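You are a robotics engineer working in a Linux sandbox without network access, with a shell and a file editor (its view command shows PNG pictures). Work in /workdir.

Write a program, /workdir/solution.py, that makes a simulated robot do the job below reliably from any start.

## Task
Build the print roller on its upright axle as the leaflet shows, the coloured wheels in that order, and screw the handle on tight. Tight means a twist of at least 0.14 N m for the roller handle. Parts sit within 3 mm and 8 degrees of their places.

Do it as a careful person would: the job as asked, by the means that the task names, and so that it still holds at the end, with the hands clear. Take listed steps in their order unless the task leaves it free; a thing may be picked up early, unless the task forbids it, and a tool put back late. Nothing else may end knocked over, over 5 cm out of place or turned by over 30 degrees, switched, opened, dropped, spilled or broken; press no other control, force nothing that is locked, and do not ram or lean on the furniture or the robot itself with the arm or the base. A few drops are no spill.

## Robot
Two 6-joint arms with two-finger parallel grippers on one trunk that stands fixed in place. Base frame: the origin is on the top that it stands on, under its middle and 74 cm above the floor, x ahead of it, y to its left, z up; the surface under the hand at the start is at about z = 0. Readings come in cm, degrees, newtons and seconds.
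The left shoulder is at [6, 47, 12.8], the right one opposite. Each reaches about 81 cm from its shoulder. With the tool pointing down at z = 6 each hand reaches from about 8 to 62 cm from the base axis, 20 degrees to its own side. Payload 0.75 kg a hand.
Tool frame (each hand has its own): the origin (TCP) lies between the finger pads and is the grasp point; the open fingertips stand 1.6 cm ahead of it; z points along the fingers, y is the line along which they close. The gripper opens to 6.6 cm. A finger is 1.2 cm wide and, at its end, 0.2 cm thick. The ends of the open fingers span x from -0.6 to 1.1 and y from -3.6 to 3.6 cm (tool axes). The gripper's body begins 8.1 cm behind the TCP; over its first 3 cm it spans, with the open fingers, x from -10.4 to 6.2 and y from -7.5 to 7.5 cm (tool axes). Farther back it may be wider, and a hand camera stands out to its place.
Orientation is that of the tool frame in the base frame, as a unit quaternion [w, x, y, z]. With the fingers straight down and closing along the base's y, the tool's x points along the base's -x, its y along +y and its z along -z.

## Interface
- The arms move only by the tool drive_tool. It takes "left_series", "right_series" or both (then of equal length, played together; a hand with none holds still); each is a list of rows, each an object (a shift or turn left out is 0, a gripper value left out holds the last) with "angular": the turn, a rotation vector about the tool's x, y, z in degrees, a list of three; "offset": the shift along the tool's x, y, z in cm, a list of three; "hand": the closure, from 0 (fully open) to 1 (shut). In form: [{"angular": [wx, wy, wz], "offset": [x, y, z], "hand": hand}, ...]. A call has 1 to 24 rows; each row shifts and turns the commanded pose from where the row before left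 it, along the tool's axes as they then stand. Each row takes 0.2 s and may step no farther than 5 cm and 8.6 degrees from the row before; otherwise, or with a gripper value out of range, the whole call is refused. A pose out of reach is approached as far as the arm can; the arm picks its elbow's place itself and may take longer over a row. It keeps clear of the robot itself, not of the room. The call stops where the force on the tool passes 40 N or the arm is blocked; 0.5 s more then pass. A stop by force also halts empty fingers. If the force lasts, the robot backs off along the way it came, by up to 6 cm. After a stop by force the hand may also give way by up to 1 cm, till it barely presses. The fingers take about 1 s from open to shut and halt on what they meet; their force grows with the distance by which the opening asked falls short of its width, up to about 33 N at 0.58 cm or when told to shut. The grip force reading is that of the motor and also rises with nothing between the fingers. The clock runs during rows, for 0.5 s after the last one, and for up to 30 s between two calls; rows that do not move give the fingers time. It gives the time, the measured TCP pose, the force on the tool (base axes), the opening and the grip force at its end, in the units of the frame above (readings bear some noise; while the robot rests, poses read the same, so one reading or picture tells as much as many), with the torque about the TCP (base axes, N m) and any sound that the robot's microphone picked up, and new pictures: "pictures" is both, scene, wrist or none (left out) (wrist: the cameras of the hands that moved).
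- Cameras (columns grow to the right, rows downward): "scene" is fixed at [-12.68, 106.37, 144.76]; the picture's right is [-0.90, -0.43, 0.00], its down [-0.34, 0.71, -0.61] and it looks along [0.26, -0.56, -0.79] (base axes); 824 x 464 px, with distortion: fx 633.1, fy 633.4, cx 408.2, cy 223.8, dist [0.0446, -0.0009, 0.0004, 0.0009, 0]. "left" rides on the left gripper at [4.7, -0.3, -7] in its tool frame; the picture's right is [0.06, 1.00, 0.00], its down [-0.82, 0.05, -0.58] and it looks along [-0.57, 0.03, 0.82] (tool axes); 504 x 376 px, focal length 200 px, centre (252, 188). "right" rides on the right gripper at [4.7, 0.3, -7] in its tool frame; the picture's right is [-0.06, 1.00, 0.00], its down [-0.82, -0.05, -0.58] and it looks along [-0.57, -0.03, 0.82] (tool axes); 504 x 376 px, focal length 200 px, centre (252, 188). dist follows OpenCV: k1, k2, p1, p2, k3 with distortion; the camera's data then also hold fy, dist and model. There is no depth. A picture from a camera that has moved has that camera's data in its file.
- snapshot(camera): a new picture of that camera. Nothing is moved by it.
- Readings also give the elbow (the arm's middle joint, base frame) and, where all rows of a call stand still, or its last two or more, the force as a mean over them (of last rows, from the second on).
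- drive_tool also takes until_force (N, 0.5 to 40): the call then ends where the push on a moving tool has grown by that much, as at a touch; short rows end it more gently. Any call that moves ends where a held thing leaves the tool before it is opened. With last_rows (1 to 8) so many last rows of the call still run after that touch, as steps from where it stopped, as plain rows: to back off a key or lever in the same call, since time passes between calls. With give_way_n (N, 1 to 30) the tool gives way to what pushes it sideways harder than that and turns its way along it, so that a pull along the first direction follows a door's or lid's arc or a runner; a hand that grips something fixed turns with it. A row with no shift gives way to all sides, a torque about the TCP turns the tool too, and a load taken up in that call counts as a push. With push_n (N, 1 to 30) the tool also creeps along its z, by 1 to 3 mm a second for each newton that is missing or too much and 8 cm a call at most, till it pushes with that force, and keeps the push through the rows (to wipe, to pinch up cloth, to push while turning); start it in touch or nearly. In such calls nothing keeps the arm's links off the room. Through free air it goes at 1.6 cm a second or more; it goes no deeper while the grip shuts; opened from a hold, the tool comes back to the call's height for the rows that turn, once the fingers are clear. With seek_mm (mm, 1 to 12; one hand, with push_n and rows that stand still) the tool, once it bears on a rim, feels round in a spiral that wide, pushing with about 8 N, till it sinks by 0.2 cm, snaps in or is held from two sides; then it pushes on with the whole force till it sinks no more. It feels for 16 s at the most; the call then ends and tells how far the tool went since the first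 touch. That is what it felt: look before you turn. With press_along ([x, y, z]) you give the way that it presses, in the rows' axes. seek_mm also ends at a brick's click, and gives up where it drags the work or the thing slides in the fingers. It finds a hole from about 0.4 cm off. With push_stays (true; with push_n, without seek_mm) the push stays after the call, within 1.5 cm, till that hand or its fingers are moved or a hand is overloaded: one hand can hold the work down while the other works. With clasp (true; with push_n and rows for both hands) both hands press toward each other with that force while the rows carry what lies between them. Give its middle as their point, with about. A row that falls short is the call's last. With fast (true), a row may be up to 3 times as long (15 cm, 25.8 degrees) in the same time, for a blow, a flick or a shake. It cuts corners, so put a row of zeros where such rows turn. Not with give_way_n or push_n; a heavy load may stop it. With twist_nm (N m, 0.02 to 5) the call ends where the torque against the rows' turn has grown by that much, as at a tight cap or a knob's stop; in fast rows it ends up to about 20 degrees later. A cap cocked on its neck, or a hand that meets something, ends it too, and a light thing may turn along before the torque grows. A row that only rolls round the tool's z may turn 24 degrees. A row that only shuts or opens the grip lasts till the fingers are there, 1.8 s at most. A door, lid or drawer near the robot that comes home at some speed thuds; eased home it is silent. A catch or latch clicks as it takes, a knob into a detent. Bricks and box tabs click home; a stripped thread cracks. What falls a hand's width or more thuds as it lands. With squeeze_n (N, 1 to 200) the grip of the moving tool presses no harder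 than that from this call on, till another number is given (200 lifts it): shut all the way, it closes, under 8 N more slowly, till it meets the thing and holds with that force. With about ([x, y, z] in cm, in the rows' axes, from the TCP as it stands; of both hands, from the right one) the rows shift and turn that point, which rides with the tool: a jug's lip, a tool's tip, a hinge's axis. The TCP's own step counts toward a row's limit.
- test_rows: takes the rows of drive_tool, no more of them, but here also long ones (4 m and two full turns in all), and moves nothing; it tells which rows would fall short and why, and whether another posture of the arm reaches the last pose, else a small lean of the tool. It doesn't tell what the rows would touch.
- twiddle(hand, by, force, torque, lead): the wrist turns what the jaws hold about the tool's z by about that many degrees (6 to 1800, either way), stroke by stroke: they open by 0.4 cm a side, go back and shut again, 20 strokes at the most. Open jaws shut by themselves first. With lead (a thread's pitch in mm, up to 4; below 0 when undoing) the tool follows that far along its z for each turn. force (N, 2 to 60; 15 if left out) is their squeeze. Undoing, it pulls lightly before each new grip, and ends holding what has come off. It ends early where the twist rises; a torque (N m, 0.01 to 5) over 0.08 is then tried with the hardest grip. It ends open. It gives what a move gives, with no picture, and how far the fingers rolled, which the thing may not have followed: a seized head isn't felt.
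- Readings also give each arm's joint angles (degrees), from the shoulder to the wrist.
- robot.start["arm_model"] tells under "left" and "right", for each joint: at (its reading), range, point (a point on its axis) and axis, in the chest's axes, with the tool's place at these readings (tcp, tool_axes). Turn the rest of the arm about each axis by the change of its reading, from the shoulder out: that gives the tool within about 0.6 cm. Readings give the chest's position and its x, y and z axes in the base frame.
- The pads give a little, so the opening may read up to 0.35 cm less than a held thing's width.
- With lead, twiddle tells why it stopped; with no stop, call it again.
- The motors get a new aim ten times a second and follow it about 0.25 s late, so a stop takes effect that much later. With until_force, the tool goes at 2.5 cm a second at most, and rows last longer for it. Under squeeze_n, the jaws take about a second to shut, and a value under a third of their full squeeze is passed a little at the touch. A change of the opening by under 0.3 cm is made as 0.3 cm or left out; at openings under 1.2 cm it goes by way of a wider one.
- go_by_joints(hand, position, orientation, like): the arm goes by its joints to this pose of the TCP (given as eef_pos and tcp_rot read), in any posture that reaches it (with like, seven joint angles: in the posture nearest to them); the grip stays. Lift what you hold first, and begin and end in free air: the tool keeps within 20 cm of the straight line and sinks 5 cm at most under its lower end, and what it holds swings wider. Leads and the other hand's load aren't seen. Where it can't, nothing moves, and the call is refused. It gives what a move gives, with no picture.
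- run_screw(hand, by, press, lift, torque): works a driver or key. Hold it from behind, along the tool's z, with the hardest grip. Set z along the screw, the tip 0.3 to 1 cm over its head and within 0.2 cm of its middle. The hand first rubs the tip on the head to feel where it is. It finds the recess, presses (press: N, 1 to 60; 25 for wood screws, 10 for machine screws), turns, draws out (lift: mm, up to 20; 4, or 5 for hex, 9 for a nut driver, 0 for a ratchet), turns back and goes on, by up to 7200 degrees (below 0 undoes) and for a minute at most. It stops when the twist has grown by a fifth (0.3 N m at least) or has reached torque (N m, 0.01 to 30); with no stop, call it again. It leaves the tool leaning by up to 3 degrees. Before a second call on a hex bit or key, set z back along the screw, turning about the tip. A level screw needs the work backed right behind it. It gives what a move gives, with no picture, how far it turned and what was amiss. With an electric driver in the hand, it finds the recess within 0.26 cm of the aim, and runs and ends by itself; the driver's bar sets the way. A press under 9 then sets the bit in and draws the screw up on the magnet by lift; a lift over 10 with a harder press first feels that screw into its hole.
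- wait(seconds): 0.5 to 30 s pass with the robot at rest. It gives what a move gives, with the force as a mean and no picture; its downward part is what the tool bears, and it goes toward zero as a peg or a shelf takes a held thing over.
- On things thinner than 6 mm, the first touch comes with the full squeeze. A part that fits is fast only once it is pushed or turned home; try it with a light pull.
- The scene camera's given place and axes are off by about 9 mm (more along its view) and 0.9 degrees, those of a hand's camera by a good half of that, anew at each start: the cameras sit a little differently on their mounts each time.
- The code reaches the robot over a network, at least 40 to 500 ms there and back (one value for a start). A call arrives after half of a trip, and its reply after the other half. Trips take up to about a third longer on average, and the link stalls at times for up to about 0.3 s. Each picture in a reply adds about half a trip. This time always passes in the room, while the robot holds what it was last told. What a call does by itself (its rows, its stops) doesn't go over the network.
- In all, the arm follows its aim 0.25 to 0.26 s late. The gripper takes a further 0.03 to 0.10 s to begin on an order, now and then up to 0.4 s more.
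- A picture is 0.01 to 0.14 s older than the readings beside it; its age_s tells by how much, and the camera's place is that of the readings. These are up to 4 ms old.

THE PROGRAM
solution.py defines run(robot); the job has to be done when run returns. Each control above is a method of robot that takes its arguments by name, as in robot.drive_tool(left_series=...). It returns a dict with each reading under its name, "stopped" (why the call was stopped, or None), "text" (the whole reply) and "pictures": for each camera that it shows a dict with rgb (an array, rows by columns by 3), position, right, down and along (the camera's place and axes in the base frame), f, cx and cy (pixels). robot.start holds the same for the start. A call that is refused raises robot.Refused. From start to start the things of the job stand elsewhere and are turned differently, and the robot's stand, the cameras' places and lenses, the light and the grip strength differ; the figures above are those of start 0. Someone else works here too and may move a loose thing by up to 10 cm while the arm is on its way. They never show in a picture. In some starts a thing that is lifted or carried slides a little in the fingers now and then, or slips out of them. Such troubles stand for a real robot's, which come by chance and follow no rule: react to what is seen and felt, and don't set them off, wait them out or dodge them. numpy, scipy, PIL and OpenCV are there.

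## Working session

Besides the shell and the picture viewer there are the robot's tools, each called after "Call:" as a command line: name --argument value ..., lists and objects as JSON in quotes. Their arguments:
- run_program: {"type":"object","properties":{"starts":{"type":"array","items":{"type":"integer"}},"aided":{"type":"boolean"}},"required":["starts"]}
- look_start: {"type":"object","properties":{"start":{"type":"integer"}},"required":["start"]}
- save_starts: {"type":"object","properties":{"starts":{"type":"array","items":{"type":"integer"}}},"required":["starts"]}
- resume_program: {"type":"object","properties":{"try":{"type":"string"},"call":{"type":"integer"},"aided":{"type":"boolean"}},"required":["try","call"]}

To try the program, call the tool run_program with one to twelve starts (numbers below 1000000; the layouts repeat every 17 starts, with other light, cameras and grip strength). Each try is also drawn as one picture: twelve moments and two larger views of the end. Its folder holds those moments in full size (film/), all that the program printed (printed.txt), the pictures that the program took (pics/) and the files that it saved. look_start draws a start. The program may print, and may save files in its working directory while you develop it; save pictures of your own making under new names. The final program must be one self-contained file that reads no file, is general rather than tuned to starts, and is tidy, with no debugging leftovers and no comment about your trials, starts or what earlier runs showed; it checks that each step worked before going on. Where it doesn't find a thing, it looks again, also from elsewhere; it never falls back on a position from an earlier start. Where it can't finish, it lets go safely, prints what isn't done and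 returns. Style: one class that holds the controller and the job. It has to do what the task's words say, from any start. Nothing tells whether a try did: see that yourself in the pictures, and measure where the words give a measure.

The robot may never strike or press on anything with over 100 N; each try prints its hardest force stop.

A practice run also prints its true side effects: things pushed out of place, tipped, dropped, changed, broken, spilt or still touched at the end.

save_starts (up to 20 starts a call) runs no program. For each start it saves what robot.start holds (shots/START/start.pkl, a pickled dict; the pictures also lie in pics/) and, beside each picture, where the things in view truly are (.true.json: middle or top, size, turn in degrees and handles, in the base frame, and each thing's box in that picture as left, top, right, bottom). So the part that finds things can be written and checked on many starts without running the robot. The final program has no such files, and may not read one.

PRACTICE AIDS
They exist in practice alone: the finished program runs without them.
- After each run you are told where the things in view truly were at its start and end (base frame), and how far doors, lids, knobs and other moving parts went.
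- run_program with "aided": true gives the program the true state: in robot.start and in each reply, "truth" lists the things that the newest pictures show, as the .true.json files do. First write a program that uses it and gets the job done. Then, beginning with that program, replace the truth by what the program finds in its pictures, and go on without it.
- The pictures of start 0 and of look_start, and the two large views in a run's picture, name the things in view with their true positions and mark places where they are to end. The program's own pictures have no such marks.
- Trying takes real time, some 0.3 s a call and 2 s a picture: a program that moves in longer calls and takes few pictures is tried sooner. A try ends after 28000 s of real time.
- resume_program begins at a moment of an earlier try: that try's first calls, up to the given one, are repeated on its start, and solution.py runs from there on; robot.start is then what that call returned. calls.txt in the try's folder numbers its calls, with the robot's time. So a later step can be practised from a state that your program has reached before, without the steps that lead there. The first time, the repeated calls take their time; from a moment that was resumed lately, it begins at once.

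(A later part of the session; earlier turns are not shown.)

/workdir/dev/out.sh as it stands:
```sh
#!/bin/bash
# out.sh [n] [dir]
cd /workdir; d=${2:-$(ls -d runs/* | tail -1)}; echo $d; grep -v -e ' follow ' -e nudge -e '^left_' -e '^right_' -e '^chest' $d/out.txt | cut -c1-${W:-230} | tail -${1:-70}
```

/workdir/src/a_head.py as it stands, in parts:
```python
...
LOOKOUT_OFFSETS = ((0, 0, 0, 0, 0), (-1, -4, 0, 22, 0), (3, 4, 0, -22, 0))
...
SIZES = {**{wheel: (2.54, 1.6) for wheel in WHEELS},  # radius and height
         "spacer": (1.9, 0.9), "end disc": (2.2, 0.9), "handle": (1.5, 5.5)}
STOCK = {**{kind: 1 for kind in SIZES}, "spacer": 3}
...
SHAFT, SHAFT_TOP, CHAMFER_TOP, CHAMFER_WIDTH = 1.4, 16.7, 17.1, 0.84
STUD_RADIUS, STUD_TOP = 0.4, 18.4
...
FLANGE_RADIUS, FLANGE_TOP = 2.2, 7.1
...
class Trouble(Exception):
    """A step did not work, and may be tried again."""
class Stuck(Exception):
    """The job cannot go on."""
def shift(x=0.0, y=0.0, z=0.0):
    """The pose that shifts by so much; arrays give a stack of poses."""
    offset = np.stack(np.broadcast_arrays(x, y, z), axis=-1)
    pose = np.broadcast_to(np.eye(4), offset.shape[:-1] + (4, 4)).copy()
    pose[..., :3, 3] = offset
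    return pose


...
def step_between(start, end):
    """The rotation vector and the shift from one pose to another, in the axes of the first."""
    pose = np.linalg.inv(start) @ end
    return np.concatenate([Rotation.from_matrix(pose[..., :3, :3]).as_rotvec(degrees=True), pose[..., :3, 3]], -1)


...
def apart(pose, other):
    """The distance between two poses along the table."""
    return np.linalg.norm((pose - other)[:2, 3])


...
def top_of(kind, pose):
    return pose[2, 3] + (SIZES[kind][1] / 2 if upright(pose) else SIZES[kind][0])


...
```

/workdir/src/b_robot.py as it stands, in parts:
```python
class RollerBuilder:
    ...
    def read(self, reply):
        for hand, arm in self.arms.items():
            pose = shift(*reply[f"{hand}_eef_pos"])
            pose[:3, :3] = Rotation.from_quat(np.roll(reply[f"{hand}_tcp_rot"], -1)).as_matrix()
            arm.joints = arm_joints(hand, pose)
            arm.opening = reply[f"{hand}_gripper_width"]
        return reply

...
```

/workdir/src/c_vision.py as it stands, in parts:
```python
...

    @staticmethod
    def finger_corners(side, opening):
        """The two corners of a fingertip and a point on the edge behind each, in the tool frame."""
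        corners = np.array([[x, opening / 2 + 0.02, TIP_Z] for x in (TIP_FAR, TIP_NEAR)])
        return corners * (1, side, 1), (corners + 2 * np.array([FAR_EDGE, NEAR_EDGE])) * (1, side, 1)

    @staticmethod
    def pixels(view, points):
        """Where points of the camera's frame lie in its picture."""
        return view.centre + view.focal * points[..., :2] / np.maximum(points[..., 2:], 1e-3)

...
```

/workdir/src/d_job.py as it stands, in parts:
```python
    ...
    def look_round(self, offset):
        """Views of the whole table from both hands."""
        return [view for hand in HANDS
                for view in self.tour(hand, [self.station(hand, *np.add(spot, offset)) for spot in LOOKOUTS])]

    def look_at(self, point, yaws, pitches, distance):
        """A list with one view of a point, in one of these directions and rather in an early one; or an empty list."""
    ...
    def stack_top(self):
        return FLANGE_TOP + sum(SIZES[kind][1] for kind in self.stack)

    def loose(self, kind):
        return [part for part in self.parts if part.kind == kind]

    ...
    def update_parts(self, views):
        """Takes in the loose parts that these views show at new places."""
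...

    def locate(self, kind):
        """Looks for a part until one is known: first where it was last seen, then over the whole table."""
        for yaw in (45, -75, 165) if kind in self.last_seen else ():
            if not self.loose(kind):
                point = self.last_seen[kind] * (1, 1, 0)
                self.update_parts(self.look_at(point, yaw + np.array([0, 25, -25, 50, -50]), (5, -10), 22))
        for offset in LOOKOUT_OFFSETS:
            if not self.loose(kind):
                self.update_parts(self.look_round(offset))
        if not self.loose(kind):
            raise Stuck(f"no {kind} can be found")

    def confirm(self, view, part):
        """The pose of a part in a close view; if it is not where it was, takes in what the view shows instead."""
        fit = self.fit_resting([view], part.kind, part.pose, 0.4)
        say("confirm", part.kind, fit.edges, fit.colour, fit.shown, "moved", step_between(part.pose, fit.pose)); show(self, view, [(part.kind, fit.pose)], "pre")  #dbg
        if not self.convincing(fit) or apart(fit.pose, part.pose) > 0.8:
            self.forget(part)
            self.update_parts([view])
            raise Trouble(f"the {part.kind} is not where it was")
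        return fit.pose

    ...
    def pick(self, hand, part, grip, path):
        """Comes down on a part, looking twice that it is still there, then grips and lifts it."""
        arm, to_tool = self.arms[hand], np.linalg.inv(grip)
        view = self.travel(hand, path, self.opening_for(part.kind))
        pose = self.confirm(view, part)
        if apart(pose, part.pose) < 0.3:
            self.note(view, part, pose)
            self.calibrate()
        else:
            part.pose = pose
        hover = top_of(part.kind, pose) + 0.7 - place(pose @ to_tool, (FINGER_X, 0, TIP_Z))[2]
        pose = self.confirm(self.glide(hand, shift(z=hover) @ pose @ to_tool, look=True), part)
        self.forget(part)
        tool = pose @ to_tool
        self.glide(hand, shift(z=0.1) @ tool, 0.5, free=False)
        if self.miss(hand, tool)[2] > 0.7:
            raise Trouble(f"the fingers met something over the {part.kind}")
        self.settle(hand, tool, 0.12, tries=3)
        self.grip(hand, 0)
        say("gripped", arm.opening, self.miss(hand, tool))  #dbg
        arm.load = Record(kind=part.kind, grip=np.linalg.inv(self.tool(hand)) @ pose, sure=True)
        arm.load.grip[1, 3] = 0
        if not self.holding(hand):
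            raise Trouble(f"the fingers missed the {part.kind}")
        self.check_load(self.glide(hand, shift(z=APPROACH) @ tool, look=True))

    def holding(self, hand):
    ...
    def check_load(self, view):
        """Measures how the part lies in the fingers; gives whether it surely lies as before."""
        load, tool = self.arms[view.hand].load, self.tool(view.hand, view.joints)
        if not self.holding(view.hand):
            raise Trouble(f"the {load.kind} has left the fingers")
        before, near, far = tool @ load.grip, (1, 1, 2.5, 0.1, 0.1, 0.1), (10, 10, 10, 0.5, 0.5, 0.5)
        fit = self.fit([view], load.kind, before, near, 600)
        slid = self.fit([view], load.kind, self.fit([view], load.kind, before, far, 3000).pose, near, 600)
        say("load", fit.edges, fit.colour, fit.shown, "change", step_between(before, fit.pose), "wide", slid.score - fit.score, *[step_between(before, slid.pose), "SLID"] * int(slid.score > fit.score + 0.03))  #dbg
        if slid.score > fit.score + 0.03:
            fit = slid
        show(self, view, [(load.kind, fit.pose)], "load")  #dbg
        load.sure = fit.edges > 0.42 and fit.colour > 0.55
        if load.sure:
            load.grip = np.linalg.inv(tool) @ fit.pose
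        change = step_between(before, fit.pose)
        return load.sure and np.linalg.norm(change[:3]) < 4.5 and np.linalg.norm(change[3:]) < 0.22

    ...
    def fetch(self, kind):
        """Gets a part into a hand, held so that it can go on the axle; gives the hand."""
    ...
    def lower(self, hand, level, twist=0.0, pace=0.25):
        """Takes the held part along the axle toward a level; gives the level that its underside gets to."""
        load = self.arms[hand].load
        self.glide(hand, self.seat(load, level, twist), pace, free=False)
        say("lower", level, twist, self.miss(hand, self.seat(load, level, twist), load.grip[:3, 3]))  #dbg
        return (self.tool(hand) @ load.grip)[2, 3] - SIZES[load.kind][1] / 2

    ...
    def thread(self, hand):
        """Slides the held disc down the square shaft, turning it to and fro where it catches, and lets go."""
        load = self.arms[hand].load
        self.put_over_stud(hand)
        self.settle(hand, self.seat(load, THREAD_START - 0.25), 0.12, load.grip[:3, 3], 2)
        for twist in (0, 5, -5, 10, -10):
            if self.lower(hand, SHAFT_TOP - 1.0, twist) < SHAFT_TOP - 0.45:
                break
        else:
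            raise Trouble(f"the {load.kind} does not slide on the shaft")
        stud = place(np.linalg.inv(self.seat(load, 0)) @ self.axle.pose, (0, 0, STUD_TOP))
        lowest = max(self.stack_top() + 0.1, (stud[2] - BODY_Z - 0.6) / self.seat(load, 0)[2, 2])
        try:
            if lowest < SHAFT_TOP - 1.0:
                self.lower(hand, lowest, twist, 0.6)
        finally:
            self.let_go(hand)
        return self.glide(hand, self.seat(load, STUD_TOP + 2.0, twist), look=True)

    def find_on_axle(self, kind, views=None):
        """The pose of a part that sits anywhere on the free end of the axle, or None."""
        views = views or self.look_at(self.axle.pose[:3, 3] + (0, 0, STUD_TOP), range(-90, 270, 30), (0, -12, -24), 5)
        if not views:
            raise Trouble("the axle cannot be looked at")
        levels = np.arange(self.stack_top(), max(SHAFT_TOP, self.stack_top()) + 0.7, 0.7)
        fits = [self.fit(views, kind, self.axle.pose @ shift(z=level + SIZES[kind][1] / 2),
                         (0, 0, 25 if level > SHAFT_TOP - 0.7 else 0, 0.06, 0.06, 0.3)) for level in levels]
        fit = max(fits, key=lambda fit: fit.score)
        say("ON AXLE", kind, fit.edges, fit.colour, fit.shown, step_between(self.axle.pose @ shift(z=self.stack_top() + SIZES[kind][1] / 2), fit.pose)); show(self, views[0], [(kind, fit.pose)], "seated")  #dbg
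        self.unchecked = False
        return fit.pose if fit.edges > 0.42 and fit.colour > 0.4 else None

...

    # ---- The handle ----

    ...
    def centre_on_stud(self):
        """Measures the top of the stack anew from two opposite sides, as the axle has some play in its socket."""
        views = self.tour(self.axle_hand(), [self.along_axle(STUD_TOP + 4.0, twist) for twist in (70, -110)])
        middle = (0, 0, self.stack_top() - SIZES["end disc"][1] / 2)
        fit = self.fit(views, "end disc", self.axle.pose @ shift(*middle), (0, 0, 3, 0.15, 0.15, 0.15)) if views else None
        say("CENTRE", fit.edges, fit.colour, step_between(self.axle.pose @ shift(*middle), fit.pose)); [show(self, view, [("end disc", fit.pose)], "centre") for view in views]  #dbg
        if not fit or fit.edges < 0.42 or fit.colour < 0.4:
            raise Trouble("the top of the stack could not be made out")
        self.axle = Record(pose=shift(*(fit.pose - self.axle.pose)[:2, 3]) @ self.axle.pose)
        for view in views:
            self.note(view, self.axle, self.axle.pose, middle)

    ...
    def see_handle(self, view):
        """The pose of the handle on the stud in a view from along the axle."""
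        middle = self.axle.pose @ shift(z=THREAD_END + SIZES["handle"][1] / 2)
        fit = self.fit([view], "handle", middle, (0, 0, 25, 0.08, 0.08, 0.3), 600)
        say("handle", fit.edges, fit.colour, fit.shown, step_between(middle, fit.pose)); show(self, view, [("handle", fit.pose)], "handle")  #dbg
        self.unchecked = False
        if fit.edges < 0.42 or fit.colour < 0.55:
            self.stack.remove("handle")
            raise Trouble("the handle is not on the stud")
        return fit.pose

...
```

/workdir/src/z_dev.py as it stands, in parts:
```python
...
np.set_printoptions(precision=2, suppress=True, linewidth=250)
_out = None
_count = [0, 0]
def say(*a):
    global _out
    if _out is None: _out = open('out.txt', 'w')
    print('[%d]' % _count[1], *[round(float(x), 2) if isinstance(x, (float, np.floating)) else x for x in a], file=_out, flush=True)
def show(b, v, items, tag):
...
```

View /tmp/a.png

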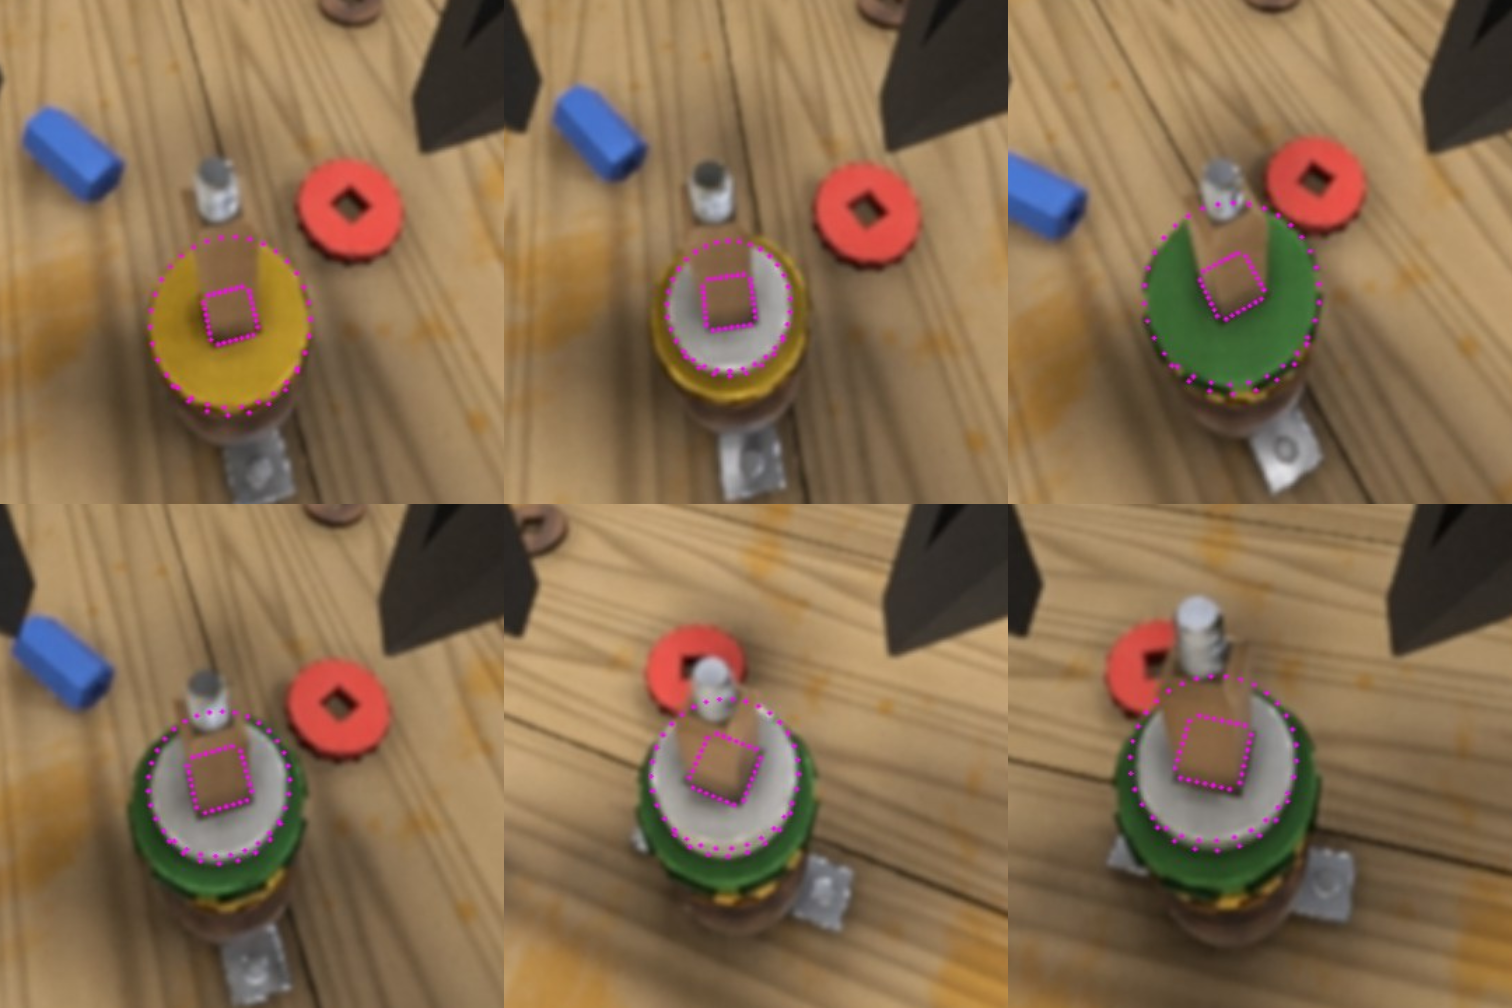

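```bash
cd /workdir; python3 - <<'E'
def sub(f,a,b):
    s=open(f).read(); assert a in s,(f,a); open(f,'w').write(s.replace(a,b,1))
A,B,C,D='src/a_head.py','src/b_robot.py','src/c_vision.py','src/d_job.py'
s=open(D).read()
a=s.index("    def locate(");b=s.index("    def confirm(")
s=s[:a]+'''    def locate(self, kind):
        """Looks until all loose parts of a kind are known: first where one was last seen, then over the whole table."""
        count = STOCK[kind] - self.stack.count(kind)
        for yaw in (45, -75, 165) if kind in self.last_seen else ():
            if len(self.loose(kind)) < count:
                point = self.last_seen[kind] * (1, 1, 0)
                self.update_parts(self.look_at(point, yaw + np.array([0, 25, -25, 50, -50]), (5, -10), 22))
        for offset in LOOKOUT_OFFSETS:
            if len(self.loose(kind)) < count:
                self.update_parts(self.look_round(offset))
        if len(self.loose(kind)) < count:
            raise Stuck(f"a {kind} cannot be found")

'''+s[b:]
s=s.replace("if not self.convincing(fit) or apart(fit.pose, part.pose) > 0.8:","if not self.plausible(fit) or apart(fit.pose, part.pose) > 0.8:")
s=s.replace("load.sure = fit.edges > 0.42 and fit.colour > 0.55","load.sure = self.plausible(fit)")
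s=s.replace("if not fit or fit.edges < 0.42 or fit.colour < 0.4:","if not fit or not self.plausible(fit):")
s=s.replace("if fit.edges < 0.42 or fit.colour < 0.55:","if not self.plausible(fit):")
s=s.replace('''            raise Trouble(f"the fingers missed the {part.kind}")
''','''            raise Trouble(f"the fingers missed the {part.kind}")
        self.unchecked = False
''')
s=s.replace("if self.lower(hand, SHAFT_TOP - 1.0, twist) < SHAFT_TOP - 0.45:","if self.lower(hand, SHAFT_TOP - 1.0, twist) < max(SHAFT_TOP - 0.45, self.stack_top() + 0.15):")
a=s.index("    def find_on_axle(");b=s.index("    # ---- The handle ----")
s=s[:a]+'''    def find_on_axle(self, kind):
        """Looks from the side for a part anywhere on the free end of the axle; gives its pose or None."""
        half, lowest = SIZES[kind][1] / 2, self.stack_top()
        middle = self.axle.pose[:3, 3] + (0, 0, (lowest + STUD_TOP) / 2 + half)
        views = self.look_at(middle, self.random.permutation(range(0, 360, 20)), (-28, -16), 8)
        if not views:
            raise Trouble("the axle cannot be looked at")
        fits = [self.fit(views, kind, self.axle.pose @ shift(z=level + half), (0, 0, 20, 0.06, 0.06, 0.3))
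                for level in np.arange(lowest, STUD_TOP, 0.6)]
        fit = max(fits, key=lambda fit: fit.score)
        say("ON AXLE", kind, fit.edges, fit.colour, fit.shown, step_between(self.axle.pose @ shift(z=lowest + half), fit.pose)); show(self, views[0], [(kind, fit.pose)], "side")  #dbg
        return fit.pose if self.plausible(fit) else None

    def dropped_in_place(self, kind):
        """Whether a disc that left the fingers at the axle lies on the stack; one caught higher up counts as loose."""
        pose = self.find_on_axle(kind)
        self.parts = [part for part in self.parts if part.pose[2, 3] < FLANGE_TOP]
        if pose is None:
            self.unchecked = False
        elif top_of(kind, pose) - SIZES[kind][1] > max(SHAFT_TOP - 0.7, self.stack_top() + 0.35):
            self.parts.append(Record(kind=kind, pose=pose))
        else:
            return True
        return False

    def add_disc(self, kind):
        """Puts a disc on the stack, and looks that it lies there."""
        if not (self.unchecked and self.dropped_in_place(kind)):
            view = self.thread(self.fetch(kind))
            seat = self.axle.pose @ shift(z=self.stack_top() + SIZES[kind][1] / 2)
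            fit = self.fit([view], kind, seat, (0, 0, 0, 0.08, 0.08, 0))
            say("SEATED", kind, fit.edges, fit.colour, fit.shown, step_between(seat, fit.pose)); show(self, view, [(kind, fit.pose)], "seated")  #dbg
            if not self.plausible(fit):
                raise Trouble(f"the {kind} is not seen on the stack")
            if SIDE_TEST: self.find_on_axle(kind)  #dbg
        self.unchecked = False
        self.stack.append(kind)

'''+s[b:]
open(D,'w').write(s)
sub(C,'''    @staticmethod
    def convincing(fit):
        return fit.edges > 0.48 and fit.colour > 0.72 and fit.shown > 0.5
''','''    @staticmethod
    def convincing(fit):
        """Whether a fit is good enough to believe in a part that was not expected there."""
        return fit.edges > 0.48 and fit.colour > 0.72 and fit.shown > 0.5

    @staticmethod
    def plausible(fit):
        """Whether a fit is good enough to believe in a part that was expected there."""
        return fit.edges > 0.43 and fit.colour > 0.5 and fit.shown > 0.4
''')
sub('src/z_dev.py',"_out = None\n","_out = None\nSIDE_TEST = True\n")
E
dev/build.sh
```

```text
1451 solution.py
```

Call:
run_program --starts '[1,2]'

```text
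start 1: the program ran to its end; ended at 838 s after 371 calls; force stops 0; side effects: none; picture: runs/015_start1/film.png
truly, at the start (base frame, cm): dot print wheel middle [21.2, -12.4, 0.8], turned 91.0 degrees; spacer middle [16.9, 25.9, 0.5], turned -165.0 degrees; leaf print wheel middle [21.5, 4.7, 0.8], turned -64.0 degrees; spacer middle [19.3, 15.9, 0.5], turned -74.0 degrees; bar print wheel middle [42.1, -4.6, 0.8], turned 40.0 degrees; spacer middle [44.4, 15.4, 0.5], turned 174.0 degrees; diamond print wheel middle [41.8, 32.7, 0.8], turned -151.0 degrees; end disc middle [44.7, -20.9, 0.5], turned -62.0 degrees; roller handle middle [36.2, -16.5, 1.3], turned -145.0 degrees; roller axle middle [31.0, 8.0, 9.6], turned -90.0 degrees
truly, at the end (base frame, cm): dot print wheel middle [31.0, 8.0, 7.9], turned -2.0 degrees; leaf print wheel middle [31.0, 8.1, 10.4], turned 0.0 degrees; bar print wheel middle [31.0, 8.0, 12.9], turned 90.0 degrees; diamond print wheel middle [31.0, 8.1, 15.3], turned -180.0 degrees; end disc middle [30.9, 8.1, 16.6], turned 90.0 degrees; roller handle middle [40.4, 13.3, 1.3], turned -77.0 degrees; leaflet middle [61.9, 31.1, 13.3], turned -94.0 degrees; roller axle middle [31.0, 8.0, 9.6], turned -90.0 degrees
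Not finished, as the handle's bore could not be made out. Parts not on the axle: handle. The handle is not screwed home.

start 2: the program ran to its end; ended at 802 s after 377 calls; force stops 0; side effects: none; picture: runs/015_start2/film.png
truly, at the start (base frame, cm): dot print wheel middle [9.1, -6.2, 0.8], turned 53.0 degrees; spacer middle [35.4, 17.3, 0.5], turned -109.0 degrees; leaf print wheel middle [16.5, 3.5, 0.8], turned 96.0 degrees; spacer middle [20.6, 30.1, 0.5], turned -151.0 degrees; bar print wheel middle [32.3, -22.5, 0.8], turned 68.0 degrees; spacer middle [45.7, 40.3, 0.5], turned 105.0 degrees; diamond print wheel middle [28.7, 27.4, 0.8], turned -149.0 degrees; end disc middle [33.8, -8.1, 0.5], turned 21.0 degrees; roller handle middle [42.3, 9.6, 1.3], turned -33.0 degrees; roller axle middle [31.0, 8.0, 9.6], turned -90.0 degrees; leaflet middle [62.6, 25.3, 13.3], turned -99.0 degrees
truly, at the end (base frame, cm): dot print wheel middle [31.0, 8.0, 7.9], turned 176.0 degrees; spacer middle [31.0, 8.0, 14.1], turned -94.0 degrees; leaf print wheel middle [31.0, 8.0, 10.4], turned 176.0 degrees; spacer middle [31.0, 8.0, 11.6], turned 176.0 degrees; bar print wheel middle [31.0, 7.9, 12.9], turned -94.0 degrees; spacer middle [31.0, 8.0, 9.1], turned -93.0 degrees; diamond print wheel middle [31.0, 8.0, 15.3], turned 176.0 degrees; end disc middle [31.0, 8.0, 16.6], turned -2.0 degrees; roller handle middle [31.0, 8.0, 19.9], turned 25.0 degrees; roller axle middle [31.0, 8.0, 9.6], turned -94.0 degrees; leaflet middle [62.6, 25.3, 13.3], turned -99.0 degrees
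The roller is built and its handle is tight.
```

```bash
cd /workdir; for d in $(ls -d runs/* | tail -2); do W=170 dev/out.sh 400 $d | grep -v -e confirm -e ' load .*wide -*0.0[0-2]*$' -e 'lower 18.9' -e mounting; done
```

```text
runs/015_start1
[37] survey 9 47 [-0.51  0.06 -0.06  0.09 -0.22  0.58  0.14 -0.01 -0.02 -0.22 -0.09 -0.38 -0.19 -0.11 -0.08] [ 0.38  0.1   0.22 -3.54  3.58  0.84  0.55  0.42  0.46 -0.01 
[37] axle [30.59  7.77] 0.55 0.67 leaflet [52.14 31.1 ] 0.63 0.89 [1.79 0.   0.   0.   0.   2.46 0.   0.   0.   0.   2.79 0.   0.   0.   0.   2.04]
[55] shaft 6 0.49 [30.65  7.65] 1.53 -0.03
[59] TAKE yellow wheel [ 20.57 -12.46   0.8 ] right cost 0.53 joints [  56.6    20.61  105.76   24.45   62.29 -130.75] pitch -22.0
[65] gripped 5.12 [-0.03 -0.06 -0.14]
[69] load 0.68 0.94 0.88 change [-0.12  0.19 -0.51 -0.06  0.01 -0.05] wide 0.03
[73] lower 17.45 0.0 [-0.16 -0.17 -0.53]
[76] lower 15.7 0 [-0.02 -0.02  0.09]
[77] lower 8.09 0 [-0.16  0.13 -0.16]
[79] SEATED yellow wheel 0.57 0.76 1.0 [0.   0.   0.   0.08 0.04 0.  ]
[81] ON AXLE yellow wheel 0.69 0.82 1.0 [  0.     0.   -12.84   0.07  -0.     0.06]
[85] TAKE spacer [44.09 14.87  0.45] left cost 0.01 joints [-39.33  33.39  81.87  -0.61  61.03   6.54] pitch -4.0
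[91] gripped 3.67 [ 0.02  0.06 -0.14]
[98] lower 17.45 0.0 [ 0.07  0.03 -0.01]
[99] lower 15.7 0 [ 0.08  0.01 -0.11]
[100] lower 9.08 0 [ 0.05  0.01 -0.02]
[102] SEATED spacer 0.61 0.65 1.0 [0.   0.   0.   0.02 0.07 0.  ]
[104] ON AXLE spacer 0.64 0.75 1.0 [ 0.    0.   -1.03  0.04  0.06 -0.05]
[105] TAKE green wheel [21.09  4.52  0.8 ] left cost 0.49 joints [-68.59  25.78  95.09  -3.56  56.62  47.32] pitch -4.0
[109] gripped 5.15 [ 0.01  0.04 -0.09]
[116] lower 17.45 0.0 [ 0.03 -0.03 -0.03]
[117] lower 15.7 0 [ 0.    0.   -0.08]
[118] lower 9.7 0 [-0.05  0.06 -0.04]
[120] SEATED green wheel 0.62 0.71 1.0 [ 0.    0.    0.    0.06 -0.06  0.  ]
[122] ON AXLE green wheel 0.6 0.79 1.0 [ 0.    0.   10.86  0.04  0.04 -0.05]
[123] TAKE spacer [16.88 25.82  0.45] left cost 0.01 joints [-61.14  -7.75 143.92  -1.63  40.15  15.03] pitch -4.0
[128] gripped 3.64 [ 0.24  0.05 -0.11]
[136] lower 17.45 0.0 [ 0.06 -0.07 -0.08]
[137] lower 15.7 0 [ 0.01 -0.03  0.07]
[138] lower 11.3 0 [ 0.   -0.03  0.06]
[140] SEATED spacer 0.65 0.64 1.0 [ 0.    0.    0.    0.02 -0.06  0.  ]
[143] ON AXLE spacer 0.63 0.76 1.0 [ 0.    0.   -6.06 -0.06  0.03 -0.21]
[144] TAKE red wheel [41.5  -5.05  0.8 ] left cost 0.28 joints [-50.52  52.62  48.35 -15.68  62.66  44.37] pitch -22.0
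[151] gripped 5.15 [ 0.34 -0.23  0.83]
[165] lower 17.45 0.0 [0.01 0.04 0.03]
[166] lower 15.7 0 [-0.02  0.09 -0.01]
[167] lower 12.2 0 [ 0.03  0.01 -0.04]
[169] SEATED red wheel 0.59 0.76 1.0 [ 0.    0.    0.   -0.07 -0.06  0.  ]
[172] ON AXLE red wheel 0.57 0.76 1.0 [ 0.    0.    5.02  0.03  0.02 -0.06]
[173] TAKE spacer [18.91 15.63  0.45] left cost 0.08 joints [-64.68  10.17 120.57  -5.38  49.45  93.02] pitch -4.0
[177] gripped 3.64 [ 0.04  0.04 -0.  ]
[184] lower 17.45 0.0 [-0.02  0.05 -0.15]
[186] lower 15.7 0 [-0.09  0.06 -0.09]
[187] lower 13.8 0 [-0.03  0.02  0.02]
[189] SEATED spacer 0.7 0.79 1.0 [ 0.    0.    0.   -0.08  0.06  0.  ]
[191] ON AXLE spacer 0.67 0.76 1.0 [ 0.    0.   -3.1  -0.05  0.   -0.1 ]
[192] TAKE purple wheel [41.62 32.28  0.8 ] left cost 0.01 joints [-21.62  15.37 112.34  -0.21  48.36   1.02] pitch -4.0
[196] gripped 5.15 [-0.05  0.02  0.  ]
[205] lower 17.45 0.0 [-0.04 -0.01 -0.  ]
[206] lower 15.7 0 [-0.07 -0.03 -0.06]
[207] lower 14.7 0 [-0.07  0.01 -0.12]
[209] SEATED purple wheel 0.69 0.94 1.0 [ 0.    0.    0.   -0.03  0.01  0.  ]
[211] ON AXLE purple wheel 0.7 0.88 1.0 [ 0.    0.    4.26 -0.01 -0.02 -0.05]
[215] TAKE end disc [ 43.95 -21.38   0.45] right cost 0.43 joints [ 41.89  34.82  81.   -15.67  72.82 127.17] pitch -22.0
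[222] gripped 4.23 [ 0.09 -0.    0.08]
[223] load 0.48 0.94 0.87 change [ 1.25 -0.7  -0.61 -0.07 -0.15 -0.03] wide 0.08 [-1.55 -0.62 -2.4  -0.23 -0.6  -0.39] SLID
[236] lower 17.45 0.0 [ 0.11 -0.06  0.11]
[239] lower 15.7 0 [0.01 0.03 0.34]
[241] SEATED end disc 0.6 0.92 1.0 [0.   0.   0.   0.07 0.12 0.  ]
[243] ON AXLE end disc 0.62 0.86 1.0 [ 0.    0.    6.48 -0.04 -0.04  0.08]
[252] CENTRE 0.62 0.89 [ 0.    0.    4.95 -0.07  0.04 -0.06]
[258] bore -1.0 17.87 58.99 0.3
[259] TAKE handle [ 35.7  -16.83   1.3 ] right cost 4.0 joints [ 46.85  13.89 114.64  -2.27  33.01  16.9 ] pitch -15.0
[265] gripped 2.86 [-0.01 -0.1  -0.23]
[267] SET DOWN handle [ 33.55 -16.09   1.3 ] cost 1.99 joints [ 52.71  28.44  90.7   -5.8   69.44 146.68] pitch -15.2
[278] bore -1.0 9.22 50.7 0.18
[279] TAKE handle [ 33.5  -15.96   1.3 ] right cost 1.99 joints [ 57.68  41.86  73.18 -14.83  92.25 -29.73] pitch 36.0
[287] gripped 2.86 [-0.01 -0.03 -0.05]
[288] load 0.3 0.47 0.82 change [ 0.34 -0.84 -0.55  0.31 -0.15 -0.16] wide 0.19 [ 12.95 -25.72  -7.57   0.77  -0.62  -0.04] SLID
[289] SET DOWN handle [42.02  4.59  2.75] cost 1.45 joints [  36.77   56.33   58.28   78.47   65.59 -138.9 ] pitch -54.68
[291] load 0.46 0.35 0.83 change [-0.38  1.73 -2.22 -0.13  0.11 -0.03] wide 0.15 [-1.97 -6.13  4.98  0.45 -0.85  1.19] SLID
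[294] load 0.41 0.74 0.77 change [-0.22 -0.3   1.06 -0.04 -0.    0.07] wide 0.1 [ 26.93 -12.06  -6.71   0.51  -1.09   0.47] SLID
[294] TROUBLE the right arm cannot go straight there
[297] SET DOWN handle [ 27.29 -16.09   1.3 ] cost 1.96 joints [ 56.13   4.42 123.84   0.4   39.63  16.03] pitch -8.43
[298] STOP time_s: 634.0
right joints allow a turn about the tool's z of: [310.0, -30.0]
stopped in row 1 (right hand): the held thing left the tool; the commanded pose is now the measured one
[298] TROUBLE the right arm was stopped
[309] CENTRE 0.61 0.84 [ 0.    0.    1.   -0.03 -0.02 -0.01]
[315] new place handle [58.15 22.52  1.3 ] 0.62 0.74
[315] TROUBLE the handle's bore could not be made out
[325] CENTRE 0.61 0.85 [ 0.    0.    0.34 -0.02 -0.   -0.03]
[325] TROUBLE the handle's bore could not be made out
[332] CENTRE 0.62 0.84 [ 0.    0.    3.11 -0.01  0.   -0.03]
[332] TROUBLE the handle's bore could not be made out
[339] CENTRE 0.58 0.88 [ 0.    0.    3.03  0.07 -0.01 -0.1 ]
[339] TROUBLE the handle's bore could not be made out
[346] CENTRE 0.58 0.9 [ 0.    0.    3.27  0.03 -0.02 -0.1 ]
[346] TROUBLE the handle's bore could not be made out
[353] CENTRE 0.58 0.88 [ 0.    0.   -0.29  0.    0.04 -0.03]
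[353] TROUBLE the handle's bore could not be made out
[360] CENTRE 0.6 0.84 [ 0.    0.    2.35 -0.05  0.   -0.01]
[360] TROUBLE the handle's bore could not be made out
[367] CENTRE 0.6 0.85 [ 0.    0.   -0.19 -0.01  0.   -0.04]
[367] TROUBLE the handle's bore could not be made out
[371] cpu 52.24
runs/015_start2
[36] survey 9 48 [-0.16 -0.33  0.19  1.15  1.07 -3.3   0.44  0.01  0.08 -0.16 -0.23  0.07  0.33  0.05 -0.11] [ 0.32  0.44 -0.1  -0.4  -2.2   5.26 -0.14  0.27 -0.19 -0.95 
[36] axle [31.1   8.27] 0.56 0.68 leaflet [53.12 26.85] 0.74 0.88 [1.   0.   0.   0.   0.   2.   0.   0.   0.   0.   1.61 0.   0.   0.   0.   2.11]
[53] shaft 6 0.4 [31.12  8.07] 0.98 0.44
[57] TAKE yellow wheel [ 9.33 -5.92  0.8 ] right cost 1.22 joints [  69.57   23.65  104.33   35.69   63.86 -123.77] pitch -31.0
[60] TROUBLE the yellow wheel is not where it was
[68] new place yellow wheel [ 9.25 -0.45  0.8 ] 0.77 0.94
[69] TAKE yellow wheel [ 9.25 -0.45  0.8 ] left cost 1.81 joints [-73.91  37.18  80.57 -31.93  73.29 121.68] pitch -31.0
[73] gripped 5.12 [ 0.06 -0.01  0.03]
[77] load 0.53 0.94 0.87 change [-2.51 -2.18 -0.2   0.13 -0.14 -0.32] wide 0.07 [-1.75 -0.84  5.24 -0.18  0.18 -0.59] SLID
[82] lower 17.45 0.0 [-0.01 -0.04  0.1 ]
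[83] lower 15.7 0 [-0.12 -0.02  0.04]
[84] lower 7.2 0 [-0.03 -0.11  0.2 ]
[86] SEATED yellow wheel 0.31 0.6 0.53 [ 0.    0.    0.    0.15 -0.    0.  ]
[86] TROUBLE the yellow wheel is not seen on the stack
[89] ON AXLE yellow wheel 0.56 0.76 1.0 [ 0.    0.   -1.37 -0.02  0.06 -0.06]
[90] TAKE spacer [45.85 40.43  0.45] left cost 0.01 joints [  -9.95   20.96  103.44    0.88   58.03 -151.82] pitch -4.0
[97] gripped 3.66 [-0.02  0.03 -0.16]
[105] lower 17.45 0.0 [ 0.06 -0.03  0.22]
[108] lower 15.7 0 [ 0.09 -0.06  0.05]
[109] lower 9.04 0 [ 0.03 -0.05 -0.04]
[111] SEATED spacer 0.57 0.69 1.0 [ 0.    0.    0.   -0.09  0.04  0.  ]
[113] ON AXLE spacer 0.57 0.71 1.0 [ 0.    0.    1.16 -0.04  0.02  0.01]
[114] TAKE green wheel [16.61  3.75  0.8 ] left cost 0.49 joints [-66.55  25.94  97.63 -27.03  57.52 106.17] pitch -22.0
[119] gripped 5.12 [-0.01  0.01 -0.07]
[123] load 0.49 0.94 0.89 change [ 0.6  -0.4  -0.55  0.06 -0.02 -0.38] wide 0.11 [ 0.09  1.02  2.22 -0.04 -0.   -0.55] SLID
[133] lower 17.45 0.0 [ 0.05 -0.02 -0.13]
[135] lower 15.7 0 [ 0.05 -0.05 -0.05]
[136] lower 9.7 0 [ 0.11 -0.04 -0.01]
[138] SEATED green wheel 0.56 0.71 1.0 [ 0.    0.    0.   -0.03  0.08  0.  ]
[140] ON AXLE green wheel 0.52 0.76 1.0 [ 0.    0.   -4.44 -0.02  0.05 -0.03]
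[141] TAKE spacer [20.69 30.2   0.45] left cost 0.01 joints [-50.56 -11.19 147.31   1.32  38.99 -21.7 ] pitch -4.0
[146] gripped 3.66 [-0.01 -0.01 -0.13]
[155] lower 17.45 0.0 [-0.01 -0.07  0.15]
[157] lower 15.7 0 [ 0.05 -0.03  0.05]
[158] lower 11.3 0 [ 0.07 -0.04  0.03]
[160] SEATED spacer 0.58 0.6 1.0 [ 0.    0.    0.   -0.02  0.05  0.  ]
[162] ON AXLE spacer 0.57 0.71 1.0 [0.   0.   2.54 0.01 0.03 0.05]
[166] TAKE red wheel [ 32.46 -22.41   0.8 ] right cost 0.56 joints [ 49.9   29.79  93.36 -13.64  86.57 151.35] pitch -31.0
[173] gripped 5.15 [ 0.04  0.   -0.06]
[182] lower 17.45 0.0 [ 0.02 -0.03  0.01]
[183] lower 15.7 0 [-0.08 -0.03  0.1 ]
[184] lower 12.2 0 [-0.03  0.07  0.25]
[186] SEATED red wheel 0.54 0.76 0.78 [ 0.    0.    0.   -0.08 -0.08  0.  ]
[192] ON AXLE red wheel 0.58 0.82 1.0 [ 0.    0.   -6.98 -0.02  0.04  0.04]
[193] TAKE spacer [35.42 17.47  0.45] left cost 0.09 joints [-44.7   19.62 105.59  -2.66  49.77  21.86] pitch -4.0
[198] gripped 3.66 [-0.01 -0.04 -0.04]
[205] lower 17.45 0.0 [ 0.07 -0.08  0.05]
[206] lower 15.7 0 [ 0.02 -0.09  0.26]
[207] lower 13.8 0 [ 0.04 -0.04  0.12]
[209] SEATED spacer 0.63 0.79 1.0 [ 0.    0.    0.   -0.06 -0.05  0.  ]
[211] ON AXLE spacer 0.6 0.76 1.0 [ 0.    0.    2.75  0.03  0.02 -0.04]
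[212] TAKE purple wheel [28.71 27.51  0.8 ] left cost 0.01 joints [-41.35   1.6  132.28   0.16  40.97  -9.91] pitch -4.0
[217] gripped 5.15 [ 0.02  0.02 -0.05]
[224] lower 17.45 0.0 [ 0.02 -0.01  0.05]
[225] lower 15.7 0 [-0.02 -0.    0.15]
[226] lower 14.7 0 [-0.02  0.01  0.08]
[228] SEATED purple wheel 0.67 0.94 1.0 [ 0.    0.    0.   -0.    0.04  0.  ]
[230] ON AXLE purple wheel 0.68 0.88 1.0 [ 0.    0.    2.95 -0.    0.01 -0.08]
[231] TAKE end disc [33.81 -8.    0.45] left cost 0.11 joints [-62.94  52.16  47.64  -2.04  65.98   7.44] pitch -13.0
[236] gripped 4.22 [-0.05  0.08 -0.06]
[244] lower 17.45 0.0 [ 0.    0.08 -0.  ]
[245] lower 15.7 0 [ 0.05 -0.05  0.25]
[247] SEATED end disc 0.55 0.94 1.0 [0.   0.   0.   0.01 0.1  0.  ]
[249] ON AXLE end disc 0.58 0.63 1.0 [ 0.    0.   -5.   -0.03 -0.08 -0.15]
[254] CENTRE 0.58 0.81 [ 0.    0.    3.56 -0.02  0.04 -0.05]
[257] bore -1.0 10.45 49.58 0.21
[258] TAKE handle [42.4   9.73  1.3 ] left cost 4.0 joints [-45.48  41.06  67.49  -1.11  70.2   -9.98] pitch -0.0
[266] gripped 2.77 [ 0.08 -0.14  0.01]
[268] SET DOWN handle [40.04 30.37  1.3 ] cost 1.95 joints [-24.7   16.34 110.67  -1.49  51.96 -51.3 ] pitch 0.36
[277] bore -1.0 16.93 54.21 0.31
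[278] TAKE handle [40.21 30.41  1.3 ] left cost 1.95 joints [-10.51  38.56  85.68 -29.29  93.29 151.08] pitch -47.0
[284] gripped 2.84 [-0.02  0.03 -0.13]
[286] SET DOWN handle [27.71 31.9   2.75] cost 0.05 joints [-33.05  23.45 107.32  -3.63  90.83   1.26] pitch 42.89
[296] bore 1.0 88.9 90.29 0.98
[297] TAKE handle [27.62 31.93  2.75] left cost 0.04 joints [-35.1   -6.13 135.3   -1.12  49.59 -31.23] pitch 0.0
[301] gripped 2.48 [0.02 0.1  0.01]
[309] lower 17.45 0.0 [0.02 0.07 0.17]
[315] handle 0.73 0.95 1.0 [ 0.    0.   -0.01 -0.01  0.03  0.36]
[320] stroke 125.1 [-0.04, 0.04, 0.04] [-2.1, 2.6, 0.1] 2.48 [-0.04 -0.12 21.78] None
[325] handle 0.73 0.95 1.0 [0.   0.   0.74 0.02 0.07 0.27]
[331] stroke 124.46 [-0.1, -0.03, 0.05] [-2.8, 3.8, -0.1] 2.48 [ 0.04 -0.05 21.48] None
[336] handle 0.72 0.95 1.0 [0.   0.   1.22 0.   0.06 0.17]
[340] stroke 124.34 [0.11, 0.09, 0.01] [0.0, -0.6, 9.1] 2.48 [-0.02 -0.04 21.45] None
[345] handle 0.73 0.95 1.0 [0.   0.   1.29 0.03 0.05 0.09]
[350] stroke 123.82 [0.0, -0.02, 0.03] [0.9, -1.7, 0.2] 2.48 [ 0.03  0.14 21.66] None
[355] handle 0.71 0.95 1.0 [0.   0.   2.32 0.01 0.02 0.03]
[359] stroke 116.71 [-0.1, -0.07, 0.01] [-1.1, 2.8, 0.6] 2.48 [ 0.01  0.11 21.73] stopped in row 23 (left hand): the torque grew by the amount asked; the commanded pose i
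[360]    tighten 118.28 -0.03 2.48
[361]    tighten 120.04 0.02 2.48
[362]    tighten 121.58 0.18 2.48
[363]    tighten 123.26 0.21 2.48
[364]    tighten 125.48 0.27 2.48
[365]    tighten 127.06 0.25 2.48
[366]    tighten 129.21 0.22 2.48
[367]    tighten 131.19 0.24 2.48
[368]    tighten 132.54 0.43 2.48
[372] handle 0.68 0.95 1.0 [ 0.    0.   -4.88 -0.07 -0.02 -0.04]
[377] cpu 51.53
```

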